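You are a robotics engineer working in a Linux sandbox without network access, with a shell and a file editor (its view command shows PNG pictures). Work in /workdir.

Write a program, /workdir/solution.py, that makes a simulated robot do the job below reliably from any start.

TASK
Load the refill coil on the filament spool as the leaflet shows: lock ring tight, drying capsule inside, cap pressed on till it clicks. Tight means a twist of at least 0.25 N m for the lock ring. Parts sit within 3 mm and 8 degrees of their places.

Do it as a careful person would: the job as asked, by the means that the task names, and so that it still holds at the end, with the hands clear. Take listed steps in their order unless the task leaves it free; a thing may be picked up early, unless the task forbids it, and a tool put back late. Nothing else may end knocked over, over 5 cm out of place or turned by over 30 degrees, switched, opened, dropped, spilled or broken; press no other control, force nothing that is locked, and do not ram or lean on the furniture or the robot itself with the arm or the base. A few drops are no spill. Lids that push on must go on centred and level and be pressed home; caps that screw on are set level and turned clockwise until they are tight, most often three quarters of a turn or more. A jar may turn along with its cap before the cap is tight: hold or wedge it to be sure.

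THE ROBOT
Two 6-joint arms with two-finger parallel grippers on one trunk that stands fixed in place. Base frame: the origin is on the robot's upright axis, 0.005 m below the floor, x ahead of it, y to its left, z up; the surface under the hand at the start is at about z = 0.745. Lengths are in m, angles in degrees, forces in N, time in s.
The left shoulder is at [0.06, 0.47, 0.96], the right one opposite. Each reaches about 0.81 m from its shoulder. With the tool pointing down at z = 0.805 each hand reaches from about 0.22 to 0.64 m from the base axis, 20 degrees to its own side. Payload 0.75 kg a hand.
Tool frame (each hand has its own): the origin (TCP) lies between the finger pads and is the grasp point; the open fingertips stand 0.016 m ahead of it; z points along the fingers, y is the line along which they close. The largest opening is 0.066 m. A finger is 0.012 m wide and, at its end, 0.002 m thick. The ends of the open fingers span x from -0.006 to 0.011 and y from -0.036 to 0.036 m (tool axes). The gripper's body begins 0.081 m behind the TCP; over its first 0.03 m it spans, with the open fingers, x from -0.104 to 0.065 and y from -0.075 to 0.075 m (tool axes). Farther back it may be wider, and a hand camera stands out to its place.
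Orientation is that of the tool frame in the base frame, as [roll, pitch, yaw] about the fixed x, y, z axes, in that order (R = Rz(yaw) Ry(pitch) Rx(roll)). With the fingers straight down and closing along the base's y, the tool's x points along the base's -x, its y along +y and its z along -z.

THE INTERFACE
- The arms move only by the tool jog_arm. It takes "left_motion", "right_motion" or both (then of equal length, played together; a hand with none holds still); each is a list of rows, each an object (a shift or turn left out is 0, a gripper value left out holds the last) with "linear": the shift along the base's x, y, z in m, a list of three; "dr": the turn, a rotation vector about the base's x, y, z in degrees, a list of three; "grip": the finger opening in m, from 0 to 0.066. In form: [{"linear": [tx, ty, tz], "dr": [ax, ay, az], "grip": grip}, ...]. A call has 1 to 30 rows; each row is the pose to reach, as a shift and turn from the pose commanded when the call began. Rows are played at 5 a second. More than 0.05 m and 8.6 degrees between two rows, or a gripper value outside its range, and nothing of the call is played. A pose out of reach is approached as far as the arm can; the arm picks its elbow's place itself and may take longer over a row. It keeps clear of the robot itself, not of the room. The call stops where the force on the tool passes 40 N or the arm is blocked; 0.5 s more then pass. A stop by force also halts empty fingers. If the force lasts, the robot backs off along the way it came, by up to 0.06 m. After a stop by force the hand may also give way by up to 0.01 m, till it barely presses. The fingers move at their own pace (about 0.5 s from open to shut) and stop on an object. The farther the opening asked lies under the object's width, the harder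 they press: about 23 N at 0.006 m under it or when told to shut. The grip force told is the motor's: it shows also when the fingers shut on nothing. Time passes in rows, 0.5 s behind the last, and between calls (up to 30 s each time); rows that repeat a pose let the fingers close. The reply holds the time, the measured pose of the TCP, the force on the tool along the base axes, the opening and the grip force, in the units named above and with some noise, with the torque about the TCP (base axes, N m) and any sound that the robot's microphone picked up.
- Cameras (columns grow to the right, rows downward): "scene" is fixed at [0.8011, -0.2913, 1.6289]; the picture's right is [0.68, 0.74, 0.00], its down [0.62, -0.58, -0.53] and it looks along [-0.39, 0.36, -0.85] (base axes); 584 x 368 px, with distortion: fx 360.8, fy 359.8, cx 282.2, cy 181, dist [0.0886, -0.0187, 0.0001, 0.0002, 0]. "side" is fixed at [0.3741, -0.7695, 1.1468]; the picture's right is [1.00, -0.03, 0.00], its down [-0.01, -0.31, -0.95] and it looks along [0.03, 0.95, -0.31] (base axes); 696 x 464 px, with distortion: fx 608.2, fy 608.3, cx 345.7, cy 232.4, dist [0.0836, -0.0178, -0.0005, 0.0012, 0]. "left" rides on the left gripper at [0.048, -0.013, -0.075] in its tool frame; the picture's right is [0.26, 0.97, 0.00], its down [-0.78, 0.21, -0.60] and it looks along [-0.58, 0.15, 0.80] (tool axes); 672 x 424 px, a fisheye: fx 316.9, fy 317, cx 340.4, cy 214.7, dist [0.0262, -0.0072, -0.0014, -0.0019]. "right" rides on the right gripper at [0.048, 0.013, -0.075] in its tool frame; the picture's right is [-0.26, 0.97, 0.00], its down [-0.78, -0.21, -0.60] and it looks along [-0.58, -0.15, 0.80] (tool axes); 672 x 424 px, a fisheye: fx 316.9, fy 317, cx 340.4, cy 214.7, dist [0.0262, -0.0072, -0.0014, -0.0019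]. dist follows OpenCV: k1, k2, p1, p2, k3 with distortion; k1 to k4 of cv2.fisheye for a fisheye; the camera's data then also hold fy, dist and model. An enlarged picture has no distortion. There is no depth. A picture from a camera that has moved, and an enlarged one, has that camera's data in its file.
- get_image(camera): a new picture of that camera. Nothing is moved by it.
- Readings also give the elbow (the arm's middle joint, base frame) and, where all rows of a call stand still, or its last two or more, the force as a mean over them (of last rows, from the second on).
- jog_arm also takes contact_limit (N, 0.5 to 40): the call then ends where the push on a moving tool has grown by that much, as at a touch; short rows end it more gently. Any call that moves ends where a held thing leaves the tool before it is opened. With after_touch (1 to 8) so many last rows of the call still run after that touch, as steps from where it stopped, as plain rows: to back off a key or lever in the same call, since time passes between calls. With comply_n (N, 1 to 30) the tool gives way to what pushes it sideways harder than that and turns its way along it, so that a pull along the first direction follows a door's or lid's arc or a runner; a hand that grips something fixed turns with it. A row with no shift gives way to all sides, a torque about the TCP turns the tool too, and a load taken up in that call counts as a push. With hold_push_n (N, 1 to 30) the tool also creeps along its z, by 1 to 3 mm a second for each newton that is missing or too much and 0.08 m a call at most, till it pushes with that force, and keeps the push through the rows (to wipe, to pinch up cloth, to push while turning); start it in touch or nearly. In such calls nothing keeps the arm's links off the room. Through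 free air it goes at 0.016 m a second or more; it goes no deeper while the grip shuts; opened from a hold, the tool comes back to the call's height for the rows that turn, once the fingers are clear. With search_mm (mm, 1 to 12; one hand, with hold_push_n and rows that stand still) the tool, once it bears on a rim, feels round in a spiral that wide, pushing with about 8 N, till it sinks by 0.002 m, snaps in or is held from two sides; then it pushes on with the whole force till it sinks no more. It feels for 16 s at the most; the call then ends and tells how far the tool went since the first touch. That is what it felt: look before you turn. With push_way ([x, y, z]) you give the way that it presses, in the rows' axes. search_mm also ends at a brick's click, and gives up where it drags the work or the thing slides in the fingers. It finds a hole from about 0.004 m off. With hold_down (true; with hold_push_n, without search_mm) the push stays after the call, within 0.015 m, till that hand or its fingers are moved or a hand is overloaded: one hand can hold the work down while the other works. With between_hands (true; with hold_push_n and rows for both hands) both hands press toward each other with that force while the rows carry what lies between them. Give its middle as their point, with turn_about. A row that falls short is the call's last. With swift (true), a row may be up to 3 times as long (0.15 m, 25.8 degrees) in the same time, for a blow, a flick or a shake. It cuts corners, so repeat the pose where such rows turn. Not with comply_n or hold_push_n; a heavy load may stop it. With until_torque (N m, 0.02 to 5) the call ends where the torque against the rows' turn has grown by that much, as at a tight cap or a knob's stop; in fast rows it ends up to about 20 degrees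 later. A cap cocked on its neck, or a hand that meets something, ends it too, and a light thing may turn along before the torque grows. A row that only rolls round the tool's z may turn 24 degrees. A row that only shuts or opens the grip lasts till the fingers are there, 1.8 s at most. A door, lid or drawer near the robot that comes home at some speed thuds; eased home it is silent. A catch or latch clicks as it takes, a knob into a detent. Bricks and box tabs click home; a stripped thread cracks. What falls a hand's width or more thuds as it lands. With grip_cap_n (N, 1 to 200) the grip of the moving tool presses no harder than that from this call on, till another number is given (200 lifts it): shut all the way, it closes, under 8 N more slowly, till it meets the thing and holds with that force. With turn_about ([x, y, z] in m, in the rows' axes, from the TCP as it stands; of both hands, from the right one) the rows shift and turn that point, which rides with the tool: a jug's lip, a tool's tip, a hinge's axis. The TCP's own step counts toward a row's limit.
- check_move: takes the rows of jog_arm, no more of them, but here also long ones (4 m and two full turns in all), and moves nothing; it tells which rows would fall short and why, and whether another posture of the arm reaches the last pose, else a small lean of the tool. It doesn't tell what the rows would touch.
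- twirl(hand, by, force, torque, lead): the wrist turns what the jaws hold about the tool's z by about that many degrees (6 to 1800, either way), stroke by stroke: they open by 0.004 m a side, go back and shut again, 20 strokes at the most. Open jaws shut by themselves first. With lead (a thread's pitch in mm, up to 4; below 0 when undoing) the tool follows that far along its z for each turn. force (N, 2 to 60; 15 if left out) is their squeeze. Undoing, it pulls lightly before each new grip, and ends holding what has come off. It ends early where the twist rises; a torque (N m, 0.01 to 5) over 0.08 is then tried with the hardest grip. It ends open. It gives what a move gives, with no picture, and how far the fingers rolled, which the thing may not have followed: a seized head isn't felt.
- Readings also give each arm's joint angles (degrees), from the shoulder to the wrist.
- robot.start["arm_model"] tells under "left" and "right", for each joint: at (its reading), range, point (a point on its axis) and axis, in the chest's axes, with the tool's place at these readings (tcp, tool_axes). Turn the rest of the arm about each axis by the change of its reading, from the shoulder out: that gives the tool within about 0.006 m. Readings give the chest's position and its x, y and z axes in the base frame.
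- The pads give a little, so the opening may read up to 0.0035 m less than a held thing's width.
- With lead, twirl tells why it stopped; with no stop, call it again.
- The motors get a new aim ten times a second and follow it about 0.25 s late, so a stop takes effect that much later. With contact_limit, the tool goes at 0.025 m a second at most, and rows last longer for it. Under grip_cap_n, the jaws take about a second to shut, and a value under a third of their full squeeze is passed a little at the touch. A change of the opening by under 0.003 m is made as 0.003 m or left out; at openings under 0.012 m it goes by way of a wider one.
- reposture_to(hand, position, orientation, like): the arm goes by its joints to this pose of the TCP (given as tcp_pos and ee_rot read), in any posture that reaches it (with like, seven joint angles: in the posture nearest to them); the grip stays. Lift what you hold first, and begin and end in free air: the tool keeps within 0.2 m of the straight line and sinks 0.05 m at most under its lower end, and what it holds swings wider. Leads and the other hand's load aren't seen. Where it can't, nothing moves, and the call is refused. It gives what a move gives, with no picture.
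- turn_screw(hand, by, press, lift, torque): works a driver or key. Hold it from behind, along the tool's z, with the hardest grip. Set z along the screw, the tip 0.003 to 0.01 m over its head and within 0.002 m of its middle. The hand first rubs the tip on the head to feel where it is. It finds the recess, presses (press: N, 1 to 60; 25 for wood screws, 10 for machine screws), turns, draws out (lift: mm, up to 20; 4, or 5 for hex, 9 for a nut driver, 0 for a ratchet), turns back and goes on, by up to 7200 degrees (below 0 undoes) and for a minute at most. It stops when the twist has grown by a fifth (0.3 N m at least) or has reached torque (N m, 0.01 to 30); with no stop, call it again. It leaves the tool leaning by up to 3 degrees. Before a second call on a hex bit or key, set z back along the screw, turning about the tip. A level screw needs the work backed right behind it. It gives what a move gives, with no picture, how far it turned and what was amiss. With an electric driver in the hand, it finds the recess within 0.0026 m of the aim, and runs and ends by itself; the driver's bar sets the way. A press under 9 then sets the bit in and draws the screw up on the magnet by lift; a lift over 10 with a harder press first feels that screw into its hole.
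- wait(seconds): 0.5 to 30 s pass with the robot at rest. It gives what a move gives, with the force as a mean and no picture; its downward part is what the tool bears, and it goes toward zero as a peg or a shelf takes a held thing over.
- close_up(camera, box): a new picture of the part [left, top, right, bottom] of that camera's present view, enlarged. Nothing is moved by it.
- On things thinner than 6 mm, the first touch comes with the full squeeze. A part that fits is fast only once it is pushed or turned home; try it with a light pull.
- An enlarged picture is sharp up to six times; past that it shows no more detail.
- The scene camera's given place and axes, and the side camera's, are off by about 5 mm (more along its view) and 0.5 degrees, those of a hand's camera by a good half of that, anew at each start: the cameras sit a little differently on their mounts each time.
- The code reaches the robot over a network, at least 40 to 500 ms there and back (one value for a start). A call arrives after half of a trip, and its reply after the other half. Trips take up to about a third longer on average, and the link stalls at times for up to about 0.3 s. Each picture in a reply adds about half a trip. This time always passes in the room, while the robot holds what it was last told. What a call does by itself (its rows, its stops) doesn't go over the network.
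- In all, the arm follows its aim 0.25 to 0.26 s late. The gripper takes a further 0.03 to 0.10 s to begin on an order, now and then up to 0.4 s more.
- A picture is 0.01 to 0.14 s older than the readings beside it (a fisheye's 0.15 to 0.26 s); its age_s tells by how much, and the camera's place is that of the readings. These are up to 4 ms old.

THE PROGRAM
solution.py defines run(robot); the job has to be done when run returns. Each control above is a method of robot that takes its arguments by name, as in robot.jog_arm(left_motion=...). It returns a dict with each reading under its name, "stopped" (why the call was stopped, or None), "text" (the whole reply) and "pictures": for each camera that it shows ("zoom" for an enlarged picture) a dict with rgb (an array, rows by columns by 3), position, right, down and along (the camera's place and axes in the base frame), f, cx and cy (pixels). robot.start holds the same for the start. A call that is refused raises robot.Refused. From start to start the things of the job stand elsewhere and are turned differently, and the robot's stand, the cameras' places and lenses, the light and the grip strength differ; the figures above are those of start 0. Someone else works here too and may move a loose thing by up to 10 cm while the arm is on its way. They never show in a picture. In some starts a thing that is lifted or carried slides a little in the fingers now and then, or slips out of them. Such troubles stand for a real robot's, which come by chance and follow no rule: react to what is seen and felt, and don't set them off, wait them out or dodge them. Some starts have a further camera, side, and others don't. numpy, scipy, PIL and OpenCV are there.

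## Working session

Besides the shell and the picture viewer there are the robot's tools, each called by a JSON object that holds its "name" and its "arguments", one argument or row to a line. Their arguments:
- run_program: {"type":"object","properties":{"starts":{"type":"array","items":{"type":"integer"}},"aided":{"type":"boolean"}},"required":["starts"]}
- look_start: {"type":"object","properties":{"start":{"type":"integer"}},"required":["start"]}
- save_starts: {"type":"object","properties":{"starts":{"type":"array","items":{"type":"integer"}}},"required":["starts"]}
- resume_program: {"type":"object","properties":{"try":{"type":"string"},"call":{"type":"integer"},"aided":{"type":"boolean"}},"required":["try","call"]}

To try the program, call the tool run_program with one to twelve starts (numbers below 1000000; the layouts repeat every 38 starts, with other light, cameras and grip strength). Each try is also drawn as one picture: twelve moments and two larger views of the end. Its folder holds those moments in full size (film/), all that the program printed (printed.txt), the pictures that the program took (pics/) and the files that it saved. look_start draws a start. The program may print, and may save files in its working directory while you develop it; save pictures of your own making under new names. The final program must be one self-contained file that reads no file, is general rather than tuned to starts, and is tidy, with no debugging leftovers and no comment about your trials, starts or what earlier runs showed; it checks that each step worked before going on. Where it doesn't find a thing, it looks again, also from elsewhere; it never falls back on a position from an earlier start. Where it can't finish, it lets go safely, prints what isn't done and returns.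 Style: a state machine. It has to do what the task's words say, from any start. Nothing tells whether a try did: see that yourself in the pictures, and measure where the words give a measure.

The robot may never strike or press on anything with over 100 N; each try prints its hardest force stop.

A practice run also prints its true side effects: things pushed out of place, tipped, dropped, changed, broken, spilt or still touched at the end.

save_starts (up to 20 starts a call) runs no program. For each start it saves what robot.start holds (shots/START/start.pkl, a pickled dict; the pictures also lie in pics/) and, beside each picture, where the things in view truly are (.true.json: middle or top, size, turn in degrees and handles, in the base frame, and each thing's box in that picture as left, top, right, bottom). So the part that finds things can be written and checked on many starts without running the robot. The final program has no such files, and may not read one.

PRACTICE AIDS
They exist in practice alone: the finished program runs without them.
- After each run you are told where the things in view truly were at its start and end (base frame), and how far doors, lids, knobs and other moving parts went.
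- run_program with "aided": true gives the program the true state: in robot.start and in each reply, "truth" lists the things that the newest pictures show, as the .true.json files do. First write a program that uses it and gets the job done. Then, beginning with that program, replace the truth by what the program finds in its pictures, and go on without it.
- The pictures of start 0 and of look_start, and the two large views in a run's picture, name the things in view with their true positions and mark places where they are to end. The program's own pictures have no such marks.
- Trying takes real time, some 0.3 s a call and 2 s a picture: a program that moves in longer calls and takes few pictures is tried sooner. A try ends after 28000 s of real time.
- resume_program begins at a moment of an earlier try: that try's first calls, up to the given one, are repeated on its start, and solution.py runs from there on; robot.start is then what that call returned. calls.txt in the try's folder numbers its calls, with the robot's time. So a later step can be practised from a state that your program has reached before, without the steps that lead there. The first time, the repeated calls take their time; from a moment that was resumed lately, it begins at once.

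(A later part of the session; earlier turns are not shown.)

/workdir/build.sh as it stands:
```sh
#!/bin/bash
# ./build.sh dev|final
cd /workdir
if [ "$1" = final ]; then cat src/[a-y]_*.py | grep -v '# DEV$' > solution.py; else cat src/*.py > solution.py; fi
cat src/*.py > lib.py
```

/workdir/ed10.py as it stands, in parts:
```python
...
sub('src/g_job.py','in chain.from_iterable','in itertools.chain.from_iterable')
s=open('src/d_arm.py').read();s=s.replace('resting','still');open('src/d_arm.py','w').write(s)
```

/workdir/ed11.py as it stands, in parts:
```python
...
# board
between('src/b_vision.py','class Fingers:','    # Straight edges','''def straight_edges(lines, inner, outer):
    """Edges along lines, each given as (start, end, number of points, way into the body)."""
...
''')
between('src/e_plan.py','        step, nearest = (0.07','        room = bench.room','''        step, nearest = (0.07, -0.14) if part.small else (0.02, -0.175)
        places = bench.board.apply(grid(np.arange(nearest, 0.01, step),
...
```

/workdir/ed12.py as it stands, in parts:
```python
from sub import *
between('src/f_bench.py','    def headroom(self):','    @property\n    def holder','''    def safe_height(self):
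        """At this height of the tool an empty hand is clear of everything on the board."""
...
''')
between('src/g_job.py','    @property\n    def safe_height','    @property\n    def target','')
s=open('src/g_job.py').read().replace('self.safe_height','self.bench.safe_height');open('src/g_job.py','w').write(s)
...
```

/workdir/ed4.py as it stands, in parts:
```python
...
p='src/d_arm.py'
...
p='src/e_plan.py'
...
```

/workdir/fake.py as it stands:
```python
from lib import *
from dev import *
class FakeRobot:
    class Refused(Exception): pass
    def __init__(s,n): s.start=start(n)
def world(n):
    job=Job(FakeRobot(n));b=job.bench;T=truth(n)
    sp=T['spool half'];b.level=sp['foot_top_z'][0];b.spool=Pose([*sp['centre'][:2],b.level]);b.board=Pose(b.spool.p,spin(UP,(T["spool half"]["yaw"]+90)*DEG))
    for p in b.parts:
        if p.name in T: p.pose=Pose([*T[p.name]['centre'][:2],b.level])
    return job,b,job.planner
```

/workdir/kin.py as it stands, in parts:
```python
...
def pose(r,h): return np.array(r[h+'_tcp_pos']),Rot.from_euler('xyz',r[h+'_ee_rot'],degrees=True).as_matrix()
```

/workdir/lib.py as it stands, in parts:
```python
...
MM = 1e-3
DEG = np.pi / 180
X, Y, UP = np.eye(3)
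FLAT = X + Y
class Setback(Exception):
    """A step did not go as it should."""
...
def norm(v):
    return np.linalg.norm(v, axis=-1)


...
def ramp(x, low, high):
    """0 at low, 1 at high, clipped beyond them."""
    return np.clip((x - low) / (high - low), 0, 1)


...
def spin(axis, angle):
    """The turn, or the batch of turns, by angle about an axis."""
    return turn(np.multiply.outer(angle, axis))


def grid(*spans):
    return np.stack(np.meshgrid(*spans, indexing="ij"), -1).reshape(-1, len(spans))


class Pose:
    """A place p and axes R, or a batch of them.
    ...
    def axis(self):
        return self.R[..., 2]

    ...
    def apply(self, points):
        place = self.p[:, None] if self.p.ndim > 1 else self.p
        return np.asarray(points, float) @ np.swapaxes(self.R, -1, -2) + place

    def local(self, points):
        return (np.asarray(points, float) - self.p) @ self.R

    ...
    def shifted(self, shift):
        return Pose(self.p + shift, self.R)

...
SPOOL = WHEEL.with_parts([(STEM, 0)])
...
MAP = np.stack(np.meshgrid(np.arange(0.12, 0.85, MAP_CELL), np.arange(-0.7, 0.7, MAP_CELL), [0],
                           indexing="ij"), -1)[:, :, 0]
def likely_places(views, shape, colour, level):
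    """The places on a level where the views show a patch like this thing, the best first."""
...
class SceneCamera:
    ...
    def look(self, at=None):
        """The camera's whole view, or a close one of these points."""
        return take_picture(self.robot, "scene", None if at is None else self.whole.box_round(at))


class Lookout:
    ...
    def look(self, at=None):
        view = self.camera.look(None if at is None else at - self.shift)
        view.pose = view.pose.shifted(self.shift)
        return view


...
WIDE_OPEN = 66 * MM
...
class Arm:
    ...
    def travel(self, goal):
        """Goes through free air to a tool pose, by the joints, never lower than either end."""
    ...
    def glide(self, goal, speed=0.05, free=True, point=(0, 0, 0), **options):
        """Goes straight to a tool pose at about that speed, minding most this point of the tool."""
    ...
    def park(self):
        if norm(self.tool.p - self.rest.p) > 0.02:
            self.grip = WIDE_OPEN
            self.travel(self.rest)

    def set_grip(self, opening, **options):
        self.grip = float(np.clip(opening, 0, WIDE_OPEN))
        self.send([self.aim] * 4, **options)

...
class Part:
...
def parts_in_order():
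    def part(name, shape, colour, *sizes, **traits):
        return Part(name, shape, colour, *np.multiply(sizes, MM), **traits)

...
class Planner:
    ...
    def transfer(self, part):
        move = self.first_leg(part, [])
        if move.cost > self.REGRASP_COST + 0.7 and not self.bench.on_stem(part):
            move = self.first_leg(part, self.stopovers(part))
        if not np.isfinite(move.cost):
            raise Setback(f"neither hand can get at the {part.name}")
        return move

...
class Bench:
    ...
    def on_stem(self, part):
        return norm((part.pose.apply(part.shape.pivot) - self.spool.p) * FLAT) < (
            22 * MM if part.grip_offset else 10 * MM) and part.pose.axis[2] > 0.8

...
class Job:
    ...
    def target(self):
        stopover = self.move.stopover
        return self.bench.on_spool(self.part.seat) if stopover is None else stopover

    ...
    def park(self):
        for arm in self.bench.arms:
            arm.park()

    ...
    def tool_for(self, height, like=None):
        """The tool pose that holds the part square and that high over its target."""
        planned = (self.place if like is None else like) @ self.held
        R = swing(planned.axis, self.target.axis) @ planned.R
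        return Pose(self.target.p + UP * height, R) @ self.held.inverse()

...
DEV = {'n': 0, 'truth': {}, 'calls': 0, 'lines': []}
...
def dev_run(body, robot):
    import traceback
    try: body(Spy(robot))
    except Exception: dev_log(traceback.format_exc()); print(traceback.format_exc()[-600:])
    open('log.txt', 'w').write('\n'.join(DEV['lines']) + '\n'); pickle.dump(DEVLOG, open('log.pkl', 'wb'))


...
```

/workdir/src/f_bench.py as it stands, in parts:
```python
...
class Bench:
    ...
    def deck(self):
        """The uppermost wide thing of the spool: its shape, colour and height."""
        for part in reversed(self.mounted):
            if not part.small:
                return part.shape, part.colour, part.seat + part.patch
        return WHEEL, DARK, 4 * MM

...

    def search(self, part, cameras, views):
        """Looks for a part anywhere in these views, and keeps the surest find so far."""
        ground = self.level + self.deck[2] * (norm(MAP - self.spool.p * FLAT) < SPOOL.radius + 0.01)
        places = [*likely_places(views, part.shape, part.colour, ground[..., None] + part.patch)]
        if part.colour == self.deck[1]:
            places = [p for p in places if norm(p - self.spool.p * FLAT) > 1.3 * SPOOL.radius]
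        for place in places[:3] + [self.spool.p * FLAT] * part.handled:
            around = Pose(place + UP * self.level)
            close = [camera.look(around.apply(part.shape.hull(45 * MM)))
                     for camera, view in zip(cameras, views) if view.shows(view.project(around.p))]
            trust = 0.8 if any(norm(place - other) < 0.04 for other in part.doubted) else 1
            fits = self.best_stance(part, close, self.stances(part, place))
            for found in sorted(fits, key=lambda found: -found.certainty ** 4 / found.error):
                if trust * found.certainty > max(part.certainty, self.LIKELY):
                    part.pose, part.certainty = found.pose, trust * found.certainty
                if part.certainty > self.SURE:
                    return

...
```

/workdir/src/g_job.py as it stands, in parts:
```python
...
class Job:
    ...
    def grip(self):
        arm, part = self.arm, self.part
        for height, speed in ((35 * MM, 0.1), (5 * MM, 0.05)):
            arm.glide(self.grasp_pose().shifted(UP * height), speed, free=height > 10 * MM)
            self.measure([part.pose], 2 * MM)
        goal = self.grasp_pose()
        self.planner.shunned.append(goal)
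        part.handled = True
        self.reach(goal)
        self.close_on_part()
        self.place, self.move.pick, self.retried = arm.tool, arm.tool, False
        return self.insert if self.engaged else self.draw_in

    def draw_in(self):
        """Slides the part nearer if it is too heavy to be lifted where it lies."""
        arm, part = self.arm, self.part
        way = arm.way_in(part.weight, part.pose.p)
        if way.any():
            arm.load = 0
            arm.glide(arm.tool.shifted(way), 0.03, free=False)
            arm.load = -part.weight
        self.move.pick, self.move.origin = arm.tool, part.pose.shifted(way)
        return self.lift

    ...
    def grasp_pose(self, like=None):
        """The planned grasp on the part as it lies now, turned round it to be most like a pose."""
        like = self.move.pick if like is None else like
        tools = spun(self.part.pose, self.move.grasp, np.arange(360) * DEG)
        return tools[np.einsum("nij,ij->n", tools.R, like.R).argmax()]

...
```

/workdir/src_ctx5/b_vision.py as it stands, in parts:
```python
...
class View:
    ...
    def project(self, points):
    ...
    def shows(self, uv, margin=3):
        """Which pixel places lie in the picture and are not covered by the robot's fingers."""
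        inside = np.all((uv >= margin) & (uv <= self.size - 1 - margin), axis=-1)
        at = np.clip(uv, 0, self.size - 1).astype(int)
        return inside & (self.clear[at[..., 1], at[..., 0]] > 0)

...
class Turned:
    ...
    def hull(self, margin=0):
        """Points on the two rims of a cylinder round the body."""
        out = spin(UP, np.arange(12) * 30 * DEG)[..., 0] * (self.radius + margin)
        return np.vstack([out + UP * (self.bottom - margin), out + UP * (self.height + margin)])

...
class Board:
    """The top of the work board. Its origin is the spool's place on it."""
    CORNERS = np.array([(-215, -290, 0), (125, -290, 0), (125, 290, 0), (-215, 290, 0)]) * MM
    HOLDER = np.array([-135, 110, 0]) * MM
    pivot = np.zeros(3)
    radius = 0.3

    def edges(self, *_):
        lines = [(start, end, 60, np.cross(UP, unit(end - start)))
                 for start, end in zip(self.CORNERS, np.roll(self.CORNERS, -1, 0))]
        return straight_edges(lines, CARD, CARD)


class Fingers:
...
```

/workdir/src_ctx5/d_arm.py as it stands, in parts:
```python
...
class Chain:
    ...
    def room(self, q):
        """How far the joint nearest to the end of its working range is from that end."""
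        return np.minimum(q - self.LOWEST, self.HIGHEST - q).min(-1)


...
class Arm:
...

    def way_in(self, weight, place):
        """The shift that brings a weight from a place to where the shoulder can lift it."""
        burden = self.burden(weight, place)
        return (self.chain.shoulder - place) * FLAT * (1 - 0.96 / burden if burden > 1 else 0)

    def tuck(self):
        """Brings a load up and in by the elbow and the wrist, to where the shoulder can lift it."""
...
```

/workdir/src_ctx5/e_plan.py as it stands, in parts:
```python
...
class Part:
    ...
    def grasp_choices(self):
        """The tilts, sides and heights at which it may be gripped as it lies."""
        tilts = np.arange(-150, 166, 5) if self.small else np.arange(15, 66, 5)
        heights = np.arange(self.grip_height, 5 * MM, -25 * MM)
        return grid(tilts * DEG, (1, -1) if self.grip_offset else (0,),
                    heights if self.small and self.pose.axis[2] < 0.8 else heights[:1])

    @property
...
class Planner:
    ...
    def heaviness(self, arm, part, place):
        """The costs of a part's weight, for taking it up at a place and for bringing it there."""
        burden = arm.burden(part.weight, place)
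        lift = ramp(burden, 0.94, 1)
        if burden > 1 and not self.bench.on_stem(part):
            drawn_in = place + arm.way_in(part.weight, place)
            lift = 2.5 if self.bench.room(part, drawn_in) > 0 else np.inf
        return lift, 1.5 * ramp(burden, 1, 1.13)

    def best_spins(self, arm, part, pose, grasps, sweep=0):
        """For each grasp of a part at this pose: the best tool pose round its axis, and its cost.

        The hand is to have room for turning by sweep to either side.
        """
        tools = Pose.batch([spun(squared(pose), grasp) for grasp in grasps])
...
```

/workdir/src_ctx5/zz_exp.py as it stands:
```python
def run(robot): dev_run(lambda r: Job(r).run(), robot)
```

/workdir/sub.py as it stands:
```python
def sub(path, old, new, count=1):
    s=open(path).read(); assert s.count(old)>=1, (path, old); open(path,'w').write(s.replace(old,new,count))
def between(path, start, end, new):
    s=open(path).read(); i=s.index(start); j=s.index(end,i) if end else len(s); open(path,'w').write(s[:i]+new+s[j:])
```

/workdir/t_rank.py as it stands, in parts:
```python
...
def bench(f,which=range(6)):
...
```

```bash
cd /workdir && for s in 198 210; do d=runs/034_start$s; head -3 $d/printed.txt | cut -c1-160; grep -n "search refill" $d/log.txt | tail -2 | cut -c1-220; done
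cat > t_lean.py <<'E'
from fake import *
import sys
# coil leaning on the stem in several directions: can the planner get at it?
tot=0;bad=0
for n in range(0,28,2):
    job,b,pl=world(n);part=b.parts[0];out=''
    for lean,dist,h in ((43,0.070,0.062),(62,0.06,0.072),(22,0.05,0.05)):
      for hd in range(0,360,45):
        R=spin(UP,hd*DEG)@spin(Y,lean*DEG)
        c=b.spool.p+spin(UP,hd*DEG)[:,0]*dist+UP*h
        part.pose=Pose(c-R@part.shape.pivot,R)
        tot+=1
        try:
            m=pl.transfer(part);out+=' %s%3.1f%s'%(m.arm.side[0],m.cost,'*' if m.stopover else ' ')
        except Setback: out+=' ---- ';bad+=1
      out+='|'
    print(n,out,flush=True)
print(bad,tot)
E
time python3 t_lean.py | tail -8
```

```text
carry: test drop refill coil: [ 0. 72. 62.] 41
plan: neither hand can get at the refill coil
plan: neither hand can get at the refill coil
272:291   f200 search refill coil sup 0.95 n 601 col 0.55 err 0.37 p [607.09  40.46 789.16] lean [-3.46 37.73] T [0.602, 0.06, 0.806] 41 -175.0
273:291   f201 search refill coil sup 0.89 n 385 col 0.37 err 0.60 p [608.59  47.15 787.21] lean [-3.24 38.43] T [0.602, 0.06, 0.806] 41 -175.0
carry: test drop refill coil: [20. 64. 62.] 46
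plan: neither hand can get at the refill coil
plan: neither hand can get at the refill coil
227:241   f154 search refill coil sup 0.89 n 468 col 0.47 err 0.52 p [522.56  -1.65 796.85] lean [14.29 38.45] T [0.528, 0.022, 0.81] 46 31.0
228:241   f155 search refill coil sup 0.81 n 330 col 0.35 err 0.81 p [523.75   3.83 794.57] lean [14.35 38.36] T [0.528, 0.022, 0.81] 46 31.0
14  ----  ----  ----  l2.7  r0.3  r0.8  r0.4  ---- | ----  ----  ----  l3.1  r0.6  r0.9  r0.6  ---- | ----  ----  ----  l2.7  r0.5  r0.5  r0.5  ---- |
16  r2.7  l6.0  r1.7  r0.1  r0.2  r0.7  r0.2  r0.2 | ----  l6.4  r2.6  r0.1  r0.2  r0.6  r0.3  r0.3 | r0.8  r1.3  r0.5  r0.1  r0.1  r0.4  r0.2  r0.1 |
18  r1.0  r2.0  r0.5  r0.1  r0.2  r0.7  r0.2  r0.1 | r2.2  l6.9  r1.3  r0.1  r0.2  r0.6  r0.2  r0.2 | r0.1  r0.2  r0.1  r0.1  r0.2  r0.5  r0.2  r0.1 |
20  ----  ----  l1.3  r0.4  r0.1  r0.7  r0.1  r0.5 | ----  ----  l1.5  r0.6  r0.2  r0.7  r0.2  r0.6 | ----  ----  l1.5  r0.4  r0.1  r0.4  r0.1  r0.4 |
22  r0.5  r1.2  r0.4  r0.1  r0.2  r0.8  r0.2  r0.2 | r1.3  r3.1  r1.1  r0.1  r0.2  r0.7  r0.3  r0.3 | r0.1  r0.1  r0.1  r0.1  r0.2  r0.5  r0.2  r0.2 |
24  ----  ----  r1.3  r0.1  r0.2  r0.7  r0.3  r0.4 | ----  ----  r2.2  r0.1  r0.3  r0.7  r0.4  r0.6 | r1.0  r1.3  r0.5  r0.1  r0.2  r0.4  r0.3  r0.3 |
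26  l0.9  l0.1  l0.1  l0.7  l0.2  l0.1  l0.5  l1.7 | l1.9  l0.2  l0.2  l0.6  l0.2  l0.1  l1.3  ---- | l0.1  l0.1  l0.1  l0.4  l0.2  l0.1  l0.1  l0.2 |
56 336
real	1m22.535s
user	1m22.104s
sys	0m0.503s
```

```bash
cd /workdir && cp -r src src_ctx6 && cat > ed13.py <<'E'
from sub import sub
sub('src/e_plan.py','''        burden = arm.burden(part.weight, place)
        lift = ramp(burden, 0.94, 1)
        if burden > 1 and not self.bench.on_stem(part):
            drawn_in = place + arm.way_in(part.weight, place)
            lift = 2.5 if self.bench.room(part, drawn_in) > 0 else np.inf
        return lift, 1.5 * ramp(burden, 1, 1.13)
''','''        burden = arm.burden(part.weight, place)
        lift = ramp(burden, 0.94, 1)
        if burden > 1 and not self.bench.on_stem(part):
            lift = 2.5 if self.way_in(arm, part, place).any() else 5 * burden
        return lift, 1.5 * ramp(burden, 1, 1.13)

    def way_in(self, arm, part, place):
        """The slide that brings a part to where the shoulder can lift it, if there is room."""
        burden = arm.burden(part.weight, place)
        way = (arm.chain.shoulder - place) * FLAT * (1 - 0.96 / burden if burden > 1 else 0)
        return way * (self.bench.room(part, place + way) > 0)
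''')
sub('src/d_arm.py','''    def way_in(self, weight, place):
        """The shift that brings a weight from a place to where the shoulder can lift it."""
        burden = self.burden(weight, place)
        return (self.chain.shoulder - place) * FLAT * (1 - 0.96 / burden if burden > 1 else 0)

''','')
sub('src/g_job.py','way = arm.way_in(part.weight, part.pose.p)','way = self.planner.way_in(arm, part, part.pose.p)')
E
python3 ed13.py && ./build.sh dev && time python3 t_lean.py | tail -8
```

```text
14  r11.8  l6.8  l6.4  l2.7  r0.3  r0.8  r0.4  r5.4 | ----  l7.2  l6.5  l3.1  r0.6  r0.9  r0.6  r5.7 | r6.4  l6.6  r6.2  l2.7  r0.5  r0.5  r0.5  r5.2 |
16  r2.7  l6.0  r1.7  r0.1  r0.2  r0.7  r0.2  r0.2 | ----  l6.4  r2.6  r0.1  r0.2  r0.6  r0.3  r0.3 | r0.8  r1.3  r0.5  r0.1  r0.1  r0.4  r0.2  r0.1 |
18  r1.0  r2.0  r0.5  r0.1  r0.2  r0.7  r0.2  r0.1 | r2.2  l6.9  r1.3  r0.1  r0.2  r0.6  r0.2  r0.2 | r0.1  r0.2  r0.1  r0.1  r0.2  r0.5  r0.2  r0.1 |
20  r7.3  l5.9  l1.3  r0.4  r0.1  r0.7  r0.1  r0.5 | ----  l6.1  l1.5  r0.6  r0.2  r0.7  r0.2  r0.6 | r5.4  l5.8  l1.5  r0.4  r0.1  r0.4  r0.1  r0.4 |
22  r0.5  r1.2  r0.4  r0.1  r0.2  r0.8  r0.2  r0.2 | r1.3  r3.1  r1.1  r0.1  r0.2  r0.7  r0.3  r0.3 | r0.1  r0.1  r0.1  r0.1  r0.2  r0.5  r0.2  r0.2 |
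24  r8.1  r9.6  r1.3  r0.1  r0.2  r0.7  r0.3  r0.4 | ----  ----  r2.2  r0.1  r0.3  r0.7  r0.4  r0.6 | r1.0  r1.3  r0.5  r0.1  r0.2  r0.4  r0.3  r0.3 |
26  l0.9  l0.1  l0.1  l0.7  l0.2  l0.1  l0.5  l1.7 | l1.9  l0.2  l0.2  l0.6  l0.2  l0.1  l1.3  r8.6 | l0.1  l0.1  l0.1  l0.4  l0.2  l0.1  l0.1  l0.2 |
7 336
real	1m18.393s
user	1m17.898s
sys	0m0.641s
```

```bash
cd /workdir && cat > ed14.py <<'E'
from sub import sub
sub('src/e_plan.py','''        tilts = np.arange(-150, 166, 5) if self.small else np.arange(15, 66, 5)
        heights = np.arange(self.grip_height, 5 * MM, -25 * MM)
        return grid(tilts * DEG, (1, -1) if self.grip_offset else (0,),
                    heights if self.small and self.pose.axis[2] < 0.8 else heights[:1])
''','''        leans = self.pose.axis[2] < 0.8
        tilts = np.arange(-150, 166, 5) if self.small else np.arange(-25 if leans else 15, 66, 5)
        heights = np.arange(self.grip_height, 5 * MM, -25 * MM)
        return grid(tilts * DEG, (1, -1) if self.grip_offset else (0,),
                    heights if self.small and leans else heights[:1])
''')
E
python3 ed14.py && ./build.sh dev && time python3 t_lean.py | tail -8
```

```text
14  r11.8  l6.8  l6.4  l2.7  r0.3  r0.8  r0.4  r5.4 | ----  l7.2  l6.5  l3.1  r0.6  r0.9  r0.6  r5.7 | r6.4  l6.6  r6.2  l2.7  r0.5  r0.5  r0.5  r5.2 |
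16  r2.7  l6.0  r1.7  r0.1  r0.2  r0.7  r0.2  r0.2 | ----  l6.4  r2.6  r0.1  r0.2  r0.6  r0.3  r0.3 | r0.8  r1.3  r0.5  r0.1  r0.1  r0.4  r0.2  r0.1 |
18  r1.0  r2.0  r0.5  r0.1  r0.2  r0.7  r0.2  r0.1 | r2.2  l6.9  r1.3  r0.1  r0.2  r0.6  r0.2  r0.2 | r0.1  r0.2  r0.1  r0.1  r0.2  r0.5  r0.2  r0.1 |
20  r7.3  l5.9  l1.3  r0.4  r0.1  r0.7  r0.1  r0.5 | ----  l6.1  l1.5  r0.6  r0.2  r0.7  r0.2  r0.6 | r5.4  l5.8  l1.5  r0.4  r0.1  r0.4  r0.1  r0.4 |
22  r0.5  r1.2  r0.4  r0.1  r0.2  r0.8  r0.2  r0.2 | r1.3  r3.1  r1.1  r0.1  r0.2  r0.7  r0.3  r0.3 | r0.1  r0.1  r0.1  r0.1  r0.2  r0.5  r0.2  r0.2 |
24  r8.1  r9.6  r1.3  r0.1  r0.2  r0.7  r0.3  r0.4 | ----  ----  r2.2  r0.1  r0.3  r0.7  r0.4  r0.6 | r1.0  r1.3  r0.5  r0.1  r0.2  r0.4  r0.3  r0.3 |
26  l0.9  l0.1  l0.1  l0.7  l0.2  l0.1  l0.5  l1.7 | l1.9  l0.2  l0.2  l0.6  l0.2  l0.1  l1.3  r8.6 | l0.1  l0.1  l0.1  l0.4  l0.2  l0.1  l0.1  l0.2 |
7 336
real	2m12.121s
user	2m10.685s
sys	0m1.528s
```

```bash
cd /workdir && python3 - <<'E'
from sub import sub
sub('src/e_plan.py','''        leans = self.pose.axis[2] < 0.8
        tilts = np.arange(-150, 166, 5) if self.small else np.arange(-25 if leans else 15, 66, 5)
        heights = np.arange(self.grip_height, 5 * MM, -25 * MM)
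        return grid(tilts * DEG, (1, -1) if self.grip_offset else (0,),
                    heights if self.small and leans else heights[:1])
''','''        tilts = np.arange(-150, 166, 5) if self.small else np.arange(15, 66, 5)
        heights = np.arange(self.grip_height, 5 * MM, -25 * MM)
        return grid(tilts * DEG, (1, -1) if self.grip_offset else (0,),
                    heights if self.small and self.pose.axis[2] < 0.8 else heights[:1])
''')
E
cat > zz_lean.py <<'E'

import time
class DropJob(Job):
    def __init__(s, robot):
        super().__init__(robot)
        s.rng = np.random.default_rng(int(time.time() * 1000) % 100000)
        s.dropped = {}
    def hover(s):
        n = s.dropped.get(s.part.name, 0)
        if n < 1 and s.move.stopover is None:
            s.dropped[s.part.name] = n + 1; arm = s.arm
            goal = s.tool_for(s.bench.carry_level - s.target.p[2])
            sg = 1 if arm.side == 'left' else -1
            arm.travel(goal.shifted(spin(UP, sg * s.rng.uniform(30, 90) * DEG)[:, 0] * 0.055)); arm.set_grip(WIDE_OPEN); s.robot.wait(seconds=3); s.robot.get_image(camera='scene')
            t = DEV['truth'].get(s.part.name)
            raise Setback('test drop %s: %s %s' % (s.part.name, (t['centre'] - s.bench.spool.p) / MM // 1, t['tilt']))
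        super().hover()
    def next_part(s):
        if len(s.bench.mounted) == 1:
            s.park(); s.robot.get_image(camera='scene')
            print('ONE DONE', [DEV['truth'][p.name]['tilt'] for p in s.bench.loose]); return None
        return super().next_part()
def run(robot): dev_run(lambda r: DropJob(r).run(), robot)
E
cp zz_lean.py src/zz_exp.py && ./build.sh dev
```

```text
(no output)
```

{"name": "run_program", "arguments": {
  "starts": [198,210,242,239],
  "aided": true
}}

```text
start 198: the program ran to its end; ended at 716 s after 383 calls; force stops 0; side effects: none; picture: runs/035_start198/film.png
truly, at the start (base frame, m): refill coil middle [0.629, 0.2, 0.765], turned 179.0 degrees; spool flange middle [0.587, -0.239, 0.756], turned -119.0 degrees; drying capsule middle [0.476, 0.114, 0.778], turned -96.0 degrees; lock ring middle [0.475, 0.042, 0.751], turned 66.0 degrees; stem cap middle [0.452, 0.177, 0.758], turned 115.0 degrees; work board middle [0.554, -0.004, 0.747], turned -96.0 degrees; spool half middle [0.599, -0.009, 0.787], turned -96.0 degrees
truly, at the end (base frame, m): refill coil middle [0.668, 0.025, 0.773], turned -132.0 degrees; spool flange middle [0.587, -0.239, 0.756], turned -119.0 degrees; drying capsule middle [0.476, 0.114, 0.778], turned -96.0 degrees; lock ring middle [0.475, 0.042, 0.751], turned 66.0 degrees; stem cap middle [0.452, 0.177, 0.758], turned 115.0 degrees
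carry: test drop refill coil: [35. 50. 65.] 46
grip: the refill coil is not where it was
grip: the refill coil is not where it was
grip: the refill coil is not where it was
grip: the refill coil is not where it was
lift: the refill coil has shifted in the fingers
lift: the refill coil has shifted in the fingers
carry: the refill coil cannot be set down as it is held
carry: the refill coil cannot be set down as it is held
Not done: refill coil, spool flange, lock ring, drying capsule, stem cap

start 210: the program ran to its end; ended at 315 s after 157 calls; force stops 0; side effects: none; picture: runs/035_start210/film.png
truly, at the start (base frame, m): refill coil middle [0.549, 0.203, 0.766], turned 45.0 degrees; spool flange middle [0.35, -0.241, 0.758], turned -105.0 degrees; drying capsule middle [0.409, 0.08, 0.78], turned -55.0 degrees; lock ring middle [0.372, -0.07, 0.753], turned -124.0 degrees; stem cap middle [0.382, 0.171, 0.759], turned 65.0 degrees; spool half middle [0.509, -0.035, 0.788], turned -96.0 degrees; work board middle [0.465, -0.03, 0.749], turned -96.0 degrees; spool leaflet middle [0.774, -0.044, 0.871], turned -89.0 degrees
truly, at the end (base frame, m): refill coil middle [0.509, -0.035, 0.77], turned -2.0 degrees; spool flange middle [0.35, -0.241, 0.758], turned -105.0 degrees; drying capsule middle [0.409, 0.08, 0.78], turned -55.0 degrees; lock ring middle [0.372, -0.07, 0.753], turned -124.0 degrees; stem cap middle [0.382, 0.171, 0.759], turned 65.0 degrees
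carry: test drop refill coil: [32. 61. 62.] 45
ONE DONE [0, 0, 0, 0]

start 242: the program ran to its end; ended at 281 s after 157 calls; force stops 0; side effects: none; picture: runs/035_start242/film.png
truly, at the start (base frame, m): refill coil middle [0.555, 0.247, 0.759], turned 103.0 degrees; spool flange middle [0.436, -0.271, 0.75], turned 104.0 degrees; drying capsule middle [0.423, 0.044, 0.772], turned -80.0 degrees; lock ring middle [0.406, -0.09, 0.745], turned -165.0 degrees; stem cap middle [0.344, 0.058, 0.752], turned 179.0 degrees; work board middle [0.499, -0.032, 0.741], turned -85.0 degrees; spool half middle [0.544, -0.028, 0.78], turned -85.0 degrees
truly, at the end (base frame, m): refill coil middle [0.545, -0.028, 0.763], turned 46.0 degrees; spool flange middle [0.436, -0.271, 0.75], turned 104.0 degrees; drying capsule middle [0.423, 0.044, 0.772], turned -80.0 degrees; lock ring middle [0.406, -0.09, 0.745], turned -165.0 degrees; stem cap middle [0.344, 0.058, 0.752], turned 179.0 degrees
carry: test drop refill coil: [10. 56. 62.] 45
ONE DONE [0, 0, 0, 0]

start 239: the program ran to its end; ended at 314 s after 205 calls; force stops 0; side effects: none; picture: runs/035_start239/film.png
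truly, at the start (base frame, m): refill coil middle [0.591, 0.153, 0.764], turned 43.0 degrees; spool flange middle [0.607, -0.262, 0.756], turned 80.0 degrees; drying capsule middle [0.439, 0.051, 0.778], turned -85.0 degrees; lock ring middle [0.444, -0.069, 0.751], turned -85.0 degrees; stem cap middle [0.372, -0.236, 0.754], turned -103.0 degrees; work board middle [0.538, -0.051, 0.747], turned -85.0 degrees; spool half middle [0.582, -0.048, 0.786], turned -85.0 degrees
truly, at the end (base frame, m): refill coil middle [0.582, -0.051, 0.768], turned 120.0 degrees; spool flange middle [0.607, -0.262, 0.756], turned 80.0 degrees; drying capsule middle [0.439, 0.051, 0.778], turned -86.0 degrees; lock ring middle [0.444, -0.069, 0.751], turned -85.0 degrees; stem cap middle [0.372, -0.236, 0.754], turned -103.0 degrees
carry: test drop refill coil: [-3. 65. 62.] 44
carry: the refill coil cannot be set down as it is held
carry: the refill coil cannot be set down as it is held
ONE DONE [0, 0, 0, 20]
```

```bash
cd /workdir && grep -n -A14 "test drop" runs/035_start198/log.txt | head -3 | cut -c1-200; awk '/== refill/{c++} c>=2' runs/035_start198/log.txt | grep -v "search \(spool\|lock\|dry\|stem\)" | cut -c1-200 | head -34
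```

```text
102:116 #### SETBACK test drop refill coil: [35. 50. 65.] 46
103-116 ## recover
104-119 ## locate
142 == refill coil left cost 8.285 tilt 47.74 [-30.46  57.07  57.3  -27.97  29.6  -51.13] from [632.59  18.79 793.6 ] [0.39 0.6  0.7 ]
142 ## sight
145   f087 stack sup 0.81 n 404 col 0.92 err 0.06 p [-0.61 -0.69 -0.  ] lean [-0.02 -0.04] T [0.599, -0.01, 0.787] 0 -96.0
145   stem support 0.835 101
146   f088 stem sup 0.70 n 181 col 0.97 err 0.51 p [-0.27 -1.06 -0.14] lean [-0.08 -0.01] T [0.599, -0.01, 0.787] 0 -96.0
147   f089 stack sup 0.82 n 965 col 0.82 err 0.07 p [0.16 0.63 0.  ] lean [-0.16  0.48] T [0.599, -0.01, 0.787] 0 -96.0
147   stem support 0.858 266
148   f090 stack sup 0.73 n 366 col 0.88 err 0.12 p [-0.12  0.23  0.  ] lean [-0.63  0.17] T [0.599, -0.01, 0.787] 0 -96.0
148   stem support 0.373 22
148 ## approach
150   f091 search refill coil sup 0.89 n 479 col 0.50 err 0.15 p [632.27  20.24 794.9 ] lean [22.29 34.63] T [0.637, 0.037, 0.809] 46 177.0
150 ## grip
152   f092 refill coil sup 0.92 n 496 col 0.41 err 0.07 p [-0.1  -0.16 -0.29] lean [22.26 34.65] T [0.637, 0.037, 0.809] 46 177.0
154   f093 refill coil sup 0.43 n 185 col 0.28 err 0.21 p [ 7.98 -0.52  0.78] lean [15.9  39.79] T [0.631, 0.041, 0.81] 49 -175.0
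154 #### SETBACK the refill coil is not where it was
154 ## recover
157 ## locate
160   f094 stack sup 0.83 n 978 col 0.81 err 0.07 p [-0.16 -0.59 -0.01] lean [-0.12  0.56] T [0.599, -0.01, 0.787] 0 -96.0
160   stem support 0.913 283
166   f095 search refill coil sup 0.73 n 337 col 0.56 err 1.30 p [630.93  22.1  796.8 ] lean [ 5.78 42.65] T [0.631, 0.041, 0.81] 49 -175.0
166   f096 search refill coil sup 0.89 n 556 col 0.56 err 0.41 p [631.69  21.2  795.94] lean [ 6.69 42.45] T [0.631, 0.041, 0.81] 49 -175.0
166   f097 search refill coil sup 0.85 n 414 col 0.41 err 0.55 p [634.12  26.24 793.03] lean [ 6.79 42.72] T [0.631, 0.041, 0.81] 49 -175.0
177 ## plan
177 == refill coil left cost 8.222 tilt 47.74 [-39.57  56.25  51.7    8.54  19.81 -50.16] from [631.69  21.2  795.94] [0.12 0.74 0.66]
177 ## sight
180   f109 stack sup 0.81 n 335 col 0.92 err 0.08 p [-0.32  0.04  0.  ] lean [-0.01 -0.04] T [0.599, -0.01, 0.787] 0 -96.0
180   stem support 0.796 74
181   f110 stem sup 0.69 n 140 col 0.98 err 0.81 p [-0.3   0.03  0.43] lean [-0.07 -0.02] T [0.599, -0.01, 0.787] 0 -96.0
182   f111 stack sup 0.84 n 985 col 0.81 err 0.07 p [ 0.19 -0.58 -0.01] lean [-0.12  0.56] T [0.599, -0.01, 0.787] 0 -96.0
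182   stem support 0.903 280
183   f112 stack sup 0.79 n 345 col 0.95 err 0.16 p [ 0.33 -0.27  0.  ] lean [-0.64  0.17] T [0.599, -0.01, 0.787] 0 -96.0
183   stem support 0 0
183 ## approach
185   f113 search refill coil sup 0.94 n 466 col 0.55 err 0.16 p [632.23  22.2  795.98] lean [ 6.45 42.56] T [0.631, 0.041, 0.81] 49 -175.0
```

View /workdir/runs/035_start198/film.png

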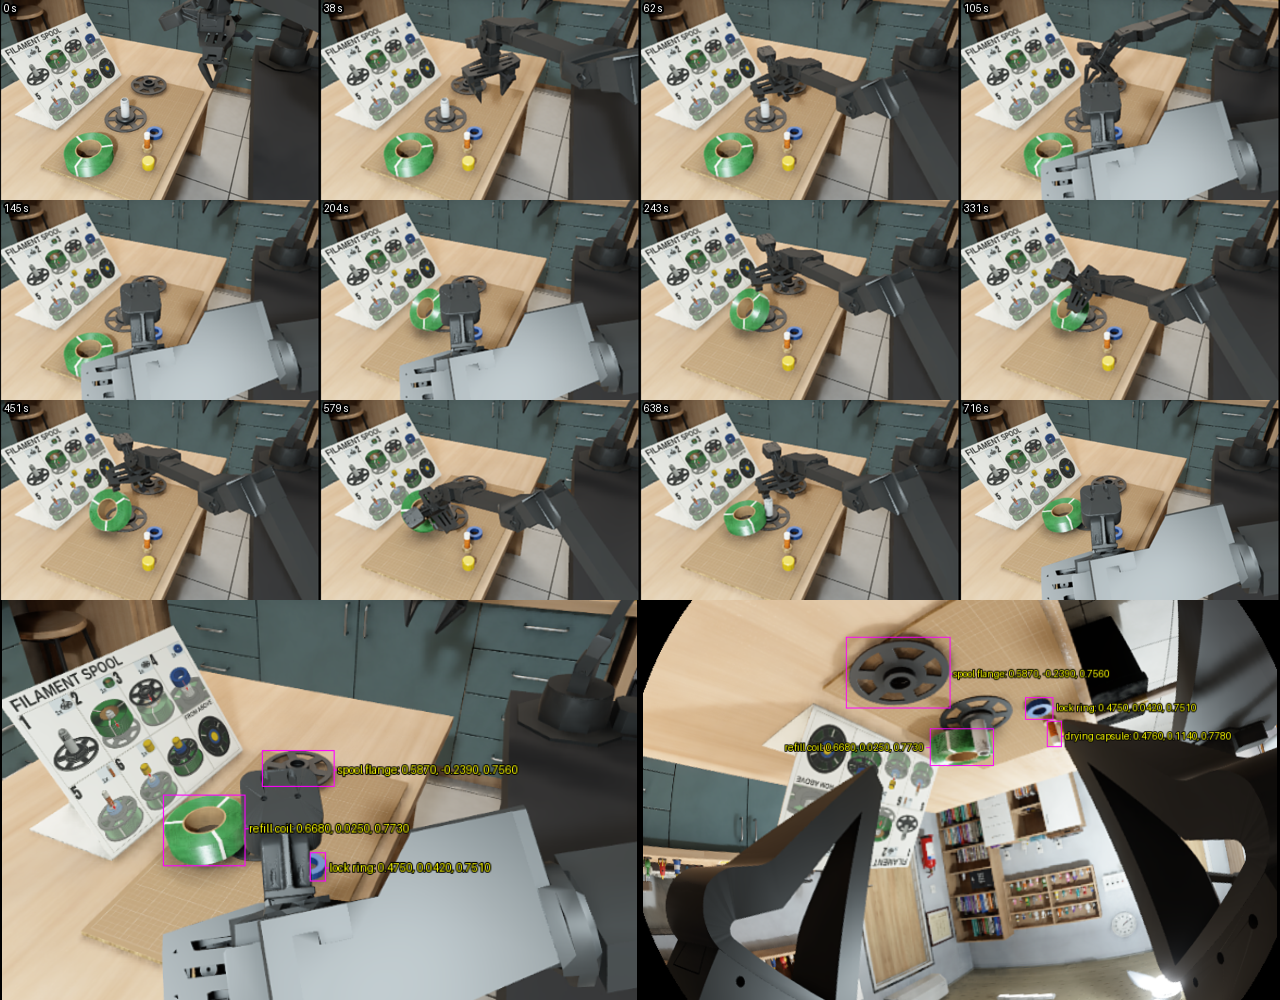

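```bash
cd /workdir && python3 - <<'E'
from sub import sub
sub('src/g_job.py','''        for height, speed in ((35 * MM, 0.1), (5 * MM, 0.05)):
            arm.glide(self.grasp_pose().shifted(UP * height), speed, free=height > 10 * MM)
''','''        above = UP if part.small else part.pose.axis
        for height, speed in ((35 * MM, 0.1), (5 * MM, 0.05)):
            arm.glide(self.grasp_pose().shifted(above * height), speed, free=height > 10 * MM)
''')
E
./build.sh dev; awk '/== refill/{c++} c>=2' runs/035_start239/log.txt | grep -v "search \(spool\|lock\|dry\|stem\)\|stack\|stem" | cut -c1-190 | head -40
```

```text
120 == refill coil left cost 9.304 tilt 47.74 [-47.65  53.87  60.42  57.74  19.22 -97.91] from [592.24  -4.89 790.49] [-0.    0.69  0.72]
120 ## sight
125 ## approach
127   f072 search refill coil sup 0.93 n 471 col 0.55 err 0.15 p [591.46  -2.45 792.02] lean [-0.23 39.68] T [0.585, 0.015, 0.807] 44 52.0
127 ## grip
129   f073 refill coil sup 0.92 n 466 col 0.51 err 0.09 p [ 1.18 -0.07  0.23] lean [-0.38 39.68] T [0.585, 0.015, 0.807] 44 52.0
131   f074 refill coil sup 0.87 n 369 col 0.51 err 0.10 p [-0.77  0.2  -0.2 ] lean [-0.22 39.7 ] T [0.585, 0.015, 0.807] 44 52.0
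133    width 38.2 off [ 1.58  0.6  -1.25]
133 ## draw_in
134 ## lift
136   f075 refill coil sup 0.93 n 315 col 0.51 err 0.11 p [3.57 9.24 1.64] lean [-10.81  34.35] T [0.518, 0.077, 0.834] 39 61.0
137   f076 refill coil sup 0.94 n 317 col 0.51 err 0.11 p [ 0.02  0.02 -0.01] lean [-10.82  34.33] T [0.518, 0.077, 0.834] 39 61.0
137 ## carry
137 #### SETBACK the refill coil cannot be set down as it is held
137 ## recover
137 ## lift
138   f077 refill coil sup 0.94 n 317 col 0.51 err 0.11 p [ 0.    0.   -0.01] lean [-10.82  34.33] T [0.518, 0.077, 0.834] 39 61.0
138 ## carry
138 #### SETBACK the refill coil cannot be set down as it is held
138 ## recover
138 ## put_back
139 ## set_down
140    h 20 miss [-1.88  0.54 -0.99] F [ 0.15 -0.48 -2.24] w 38.0
141    h 16 miss [-2.58  1.6  -2.77] F [-4.49  4.5  -3.54] w 38.0
142    h 12 miss [-1.38 -0.35 -2.84] F [-2.22  2.07 -3.05] w 38.0
143    h 8 miss [-1.07 -0.04 -0.26] F [-0.76  1.06 -2.8 ] w 38.0
144    h 3 miss [-1.3  -0.84 -0.18] F [-0.42 -0.02 -2.62] w 38.0
145    h -2 miss [-0.7  -1.79  2.3 ] F [-0.88  0.15 -0.62] w 37.8
146    h -7 miss [-0.55 -5.08  5.56] F [-4.05  2.32  2.14] w 37.4
149 ## locate
158   f079 search refill coil sup 0.80 n 349 col 0.50 err 1.39 p [522.74  24.49 751.83] lean [ 4.34 -1.94] T [0.518, 0.031, 0.773] 4 92.0
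158   f080 search refill coil sup 0.85 n 489 col 0.45 err 0.61 p [523.62  24.35 751.5 ] lean [ 4.03 -1.23] T [0.518, 0.031, 0.773] 4 92.0
158   f081 search refill coil sup 0.94 n 497 col 0.47 err 0.67 p [524.49  31.65 752.79] lean [ 3.97 -1.71] T [0.518, 0.031, 0.773] 4 92.0
168 ## plan
168 == refill coil left cost 4.189 tilt 52.314 [-32.02  49.57  79.   -74.05  21.45  65.88] from [524.49  31.65 752.79] [ 0.07 -0.03  1.  ]
168 ## sight
174 ## approach
176   f096 search refill coil sup 0.89 n 425 col 0.46 err 0.18 p [522.95  27.98 753.71] lean [ 4.05 -1.2 ] T [0.518, 0.031, 0.773] 4 92.0
176 ## grip
178   f097 refill coil sup 0.88 n 324 col 0.35 err 0.25 p [-0.23 -0.79 -0.03] lean [ 4.06 -1.06] T [0.518, 0.031, 0.773] 4 92.0
```

```bash
cd /workdir && cat t_rank0.py; cat t_rank.py | head -40
```

```text
from t_map import *
D=[]
for d in sorted(glob.glob('runs/02[5-9]_*')+glob.glob('runs/03[0-4]_*')):
    try: r=first_views(d)
    except Exception as e: r=None
    if r and len(r[2])==5:
        views,sp,T=r
        log=open(d+'/log.txt').read()
        t0=np.array(re.search(r'stack sup .* T \[(.*?)\]',log)[1].split(','),float)
        for v in views: v.rgb=v.rgb.astype(np.float16)
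        D.append((d[5:],views,sp,{k:(v-t0+sp)*FLAT for k,v in T.items()}))
pickle.dump(D,open('tmp/rank.pkl','wb'));print(len(D))
from lib import *
import lib,pickle,collections
D=pickle.load(open('tmp/rank.pkl','rb'))
for _,views,_,_ in D:
    for v in views: v.rgb=v.rgb.astype(np.float32)
def bench(f,which=range(6)):
    parts=parts_in_order()
    for k in which:
      for sub in ((0,1,2),(0,),(1,),(2,)) if k in (1,5) else ((0,1,2),):
        ranks=[];bad=[]
        for name,views,sp,T in D:
            vs=[views[i] for i in sub]
            if k==5: P=f(vs,WHEEL,DARK,sp[2]+4*MM);t=sp*FLAT
            else:
                p=parts[k];P=f(vs,p.shape,p.colour,sp[2]+p.patch);t=T[p.name]
                if k==1: P=P[norm(P-sp*FLAT)>1.3*SPOOL.radius]
            hit=np.nonzero(norm(P-t)<0.025)[0];r=min(hit[0],5) if len(hit) else 9
            ranks.append(r)
            if r>(2 if k<5 else 4): bad.append(name.replace('_start',':'))
        print('spool' if k==5 else parts[k].name,sub,sorted(collections.Counter(map(int,ranks)).items()),bad[:6] if len(sub)==3 or (k==5 and sub==(0,)) else '')
if __name__=='__main__': bench(likely_places)
```

```bash
cd /workdir && cat > t_rank3.py <<'E'
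from t_rank import *
parts=parts_in_order()
for k in range(5):
    p=parts[k];ranks=[];bad=[];cnt=[]
    for name,views,sp,T in D:
        P=likely_places(views,p.shape,p.colour,sp[2]+p.patch);t=T[p.name]
        if k==1: P=P[norm(P-sp*FLAT)>1.3*SPOOL.radius]
        L=P-sp*FLAT
        on=(L[:,0]>-0.235)&(L[:,0]<0.145)&(abs(L[:,1])<0.31)
        cnt.append(on.sum())
        P=np.vstack([P[on],P[~on]])
        hit=np.nonzero(norm(P-t)<0.025)[0];r=hit[0] if len(hit) else 99
        ranks.append(r)
        if r>0: bad.append((name,int(r),(norm(P-t).min()/MM).round()))
    print(p.name,sorted(collections.Counter(map(int,ranks)).items()),bad[:8],max(cnt))
E
python3 t_rank3.py
```

```text
refill coil [(0, 76), (1, 3)] [('026_start92', 1, np.float64(18.0)), ('028_start92', 1, np.float64(17.0)), ('033_start92', 1, np.float64(18.0))] 5
spool flange [(0, 75), (1, 3), (99, 1)] [('026_start100', 1, np.float64(3.0)), ('028_start100', 1, np.float64(3.0)), ('034_start191', 1, np.float64(2.0)), ('034_start192', 99, np.float64(32.0))] 4
lock ring [(0, 78), (99, 1)] [('028_start98', 99, np.float64(26.0))] 1
drying capsule [(0, 73), (1, 4), (99, 2)] [('025_start63', 99, np.float64(25.0)), ('026_start85', 99, np.float64(33.0)), ('027_start81', 1, np.float64(3.0)), ('029_start118', 1, np.float64(6.0)), ('029_start119', 1, np.float64(12.0)), ('030_start135', 1, np.float64(6.0))] 7
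stem cap [(0, 78), (99, 1)] [('030_start132', 99, np.float64(26.0))] 2
```

```bash
cd /workdir && python3 - <<'E'
from sub import sub
sub('src/f_bench.py','''    def search(self, part, cameras, views):
        """Looks for a part anywhere in these views, and keeps the surest find so far."""
        ground = self.level + self.deck[2] * (norm(MAP - self.spool.p * FLAT) < SPOOL.radius + 0.01)
        places = [*likely_places(views, part.shape, part.colour, ground[..., None] + part.patch)]
        if part.colour == self.deck[1]:
            places = [p for p in places if norm(p - self.spool.p * FLAT) > 1.3 * SPOOL.radius]
        for place in places[:3] + [self.spool.p * FLAT] * part.handled:
            around = Pose(place + UP * self.level)
            close = [camera.look(around.apply(part.shape.hull(45 * MM)))
                     for camera, view in zip(cameras, views) if view.shows(view.project(around.p))]
            trust = 0.8 if any(norm(place - other) < 0.04 for other in part.doubted) else 1
''','''    def candidates(self, part, views):
        """Places where the views may show a part, each with the trust that a find there earns."""
        ground = self.level + self.deck[2] * (norm(MAP - self.spool.p * FLAT) < SPOOL.radius + 0.01)
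        places = likely_places(views, part.shape, part.colour, ground[..., None] + part.patch)
        if part.colour == self.deck[1]:
            places = places[norm(places - self.spool.p * FLAT) > 1.3 * SPOOL.radius]
        on_board = Board.spans(self.board.local(places))
        found = [(place, 1) for place in places[on_board][:3]]
        found += [(self.spool.p * FLAT, 1)] * part.handled
        found += [(place, 0.85) for place in places[~on_board][:3]]
        return [(place, 0.8 if any(norm(place - other) < 0.04 for other in part.doubted) else trust)
                for place, trust in found]

    def search(self, part, cameras, views):
        """Looks for a part anywhere in these views, and keeps the surest find so far."""
        for place, trust in self.candidates(part, views):
            around = Pose(place + UP * self.level)
            close = [camera.look(around.apply(part.shape.hull(45 * MM)))
                     for camera, view in zip(cameras, views) if view.shows(view.project(around.p))]
''')
sub('src/b_vision.py','''    pivot = np.zeros(3)
    radius = 0.3

''','''    pivot = np.zeros(3)
    radius = 0.3

    @classmethod
    def spans(cls, places):
        """Which of these places lie over the board."""
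        return np.all(((places > cls.CORNERS[0]) & (places < cls.CORNERS[2]))[:, :2], axis=1)

''')
E
./build.sh dev && python3 -c "
from fake import *
print(Board.spans(np.zeros((0,3))), Board.spans(np.array([[0,0,-.7],[.2,0,0]])))"
```

```text
[] [ True False]
```

{"name": "run_program", "arguments": {
  "starts": [198,191,192],
  "aided": true
}}

```text
start 198: the program ran to its end; ended at 529 s after 262 calls; force stops 0; side effects: none; picture: runs/036_start198/film.png
truly, at the start (base frame, m): refill coil middle [0.629, 0.2, 0.765], turned 179.0 degrees; spool flange middle [0.587, -0.239, 0.756], turned -119.0 degrees; drying capsule middle [0.476, 0.114, 0.778], turned -96.0 degrees; lock ring middle [0.475, 0.042, 0.751], turned 66.0 degrees; stem cap middle [0.452, 0.177, 0.758], turned 115.0 degrees; work board middle [0.554, -0.004, 0.747], turned -96.0 degrees; spool half middle [0.599, -0.009, 0.787], turned -96.0 degrees
truly, at the end (base frame, m): refill coil middle [0.655, -0.003, 0.806], turned -100.0 degrees; spool flange middle [0.587, -0.239, 0.756], turned -119.0 degrees; drying capsule middle [0.476, 0.114, 0.778], turned -96.0 degrees; lock ring middle [0.475, 0.042, 0.751], turned 66.0 degrees; stem cap middle [0.452, 0.177, 0.758], turned 115.0 degrees
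grip: the refill coil is not where it was
carry: test drop refill coil: [13. 62. 65.] 45
lift: the left arm stopped: stopped in row 7 (left hand): the held thing left the tool; the commanded pose is now the measured one
carry: the left arm stopped: stopped in row 15 (left hand): the arm was blocked; the commanded pose is now the measured one
carry: the refill coil cannot be set down as it is held
locate: the left arm stopped: stopped in row 30 (left hand): the arm was blocked; the commanded pose is now the measured one
locate: the left arm stopped: stopped in row 26 (left hand): the arm was blocked; the commanded pose is now the measured one
locate: the left arm stopped: stopped in row 27 (left hand): the arm was blocked; the commanded pose is now the measured one
locate: the left arm stopped: stopped in row 28 (left hand): the arm was blocked; the commanded pose is now the measured one
Not done: refill coil, spool flange, lock ring, drying capsule, stem cap

start 191: the program ran to its end; ended at 224 s after 157 calls; force stops 0; side effects: none; picture: runs/036_start191/film.png
truly, at the start (base frame, m): refill coil middle [0.533, 0.284, 0.769], turned -119.0 degrees; spool flange middle [0.634, -0.141, 0.76], turned 116.0 degrees; drying capsule middle [0.467, 0.133, 0.782], turned 36.0 degrees; lock ring middle [0.451, 0.062, 0.755], turned -87.0 degrees; stem cap middle [0.38, 0.048, 0.762], turned -6.0 degrees; work board middle [0.545, 0.078, 0.751], turned -87.0 degrees; spool half middle [0.59, 0.08, 0.791], turned -87.0 degrees
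truly, at the end (base frame, m): refill coil middle [0.589, 0.08, 0.773], turned 164.0 degrees; spool flange middle [0.634, -0.141, 0.76], turned 116.0 degrees; drying capsule middle [0.467, 0.133, 0.782], turned 36.0 degrees; lock ring middle [0.451, 0.062, 0.755], turned -87.0 degrees; stem cap middle [0.38, 0.048, 0.762], turned -6.0 degrees
carry: test drop refill coil: [18. 57. 62.] 45
ONE DONE [0, 0, 0, 0]

start 192: the program ran to its end; ended at 326 s after 222 calls; force stops 0; side effects: none; picture: runs/036_start192/film.png
truly, at the start (base frame, m): refill coil middle [0.506, 0.224, 0.759], turned -136.0 degrees; spool flange middle [0.488, -0.272, 0.751], turned 161.0 degrees; drying capsule middle [0.405, 0.066, 0.773], turned -75.0 degrees; lock ring middle [0.349, -0.091, 0.746], turned 93.0 degrees; stem cap middle [0.301, 0.08, 0.752], turned 127.0 degrees; work board middle [0.451, -0.049, 0.742], turned -95.0 degrees; spool half middle [0.496, -0.052, 0.781], turned -95.0 degrees
truly, at the end (base frame, m): refill coil middle [0.494, -0.052, 0.763], turned -30.0 degrees; spool flange middle [0.488, -0.272, 0.751], turned 161.0 degrees; drying capsule middle [0.405, 0.066, 0.773], turned -75.0 degrees; lock ring middle [0.349, -0.091, 0.746], turned 93.0 degrees; stem cap middle [0.301, 0.08, 0.752], turned 127.0 degrees
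carry: test drop refill coil: [37. 50. 72.] 46
grip: the refill coil is not where it was
grip: the refill coil is not where it was
lift: the right arm stopped: stopped in row 9 (right hand): the arm was blocked; the commanded pose is now the measured one
ONE DONE [0, 0, 0, 0]
```

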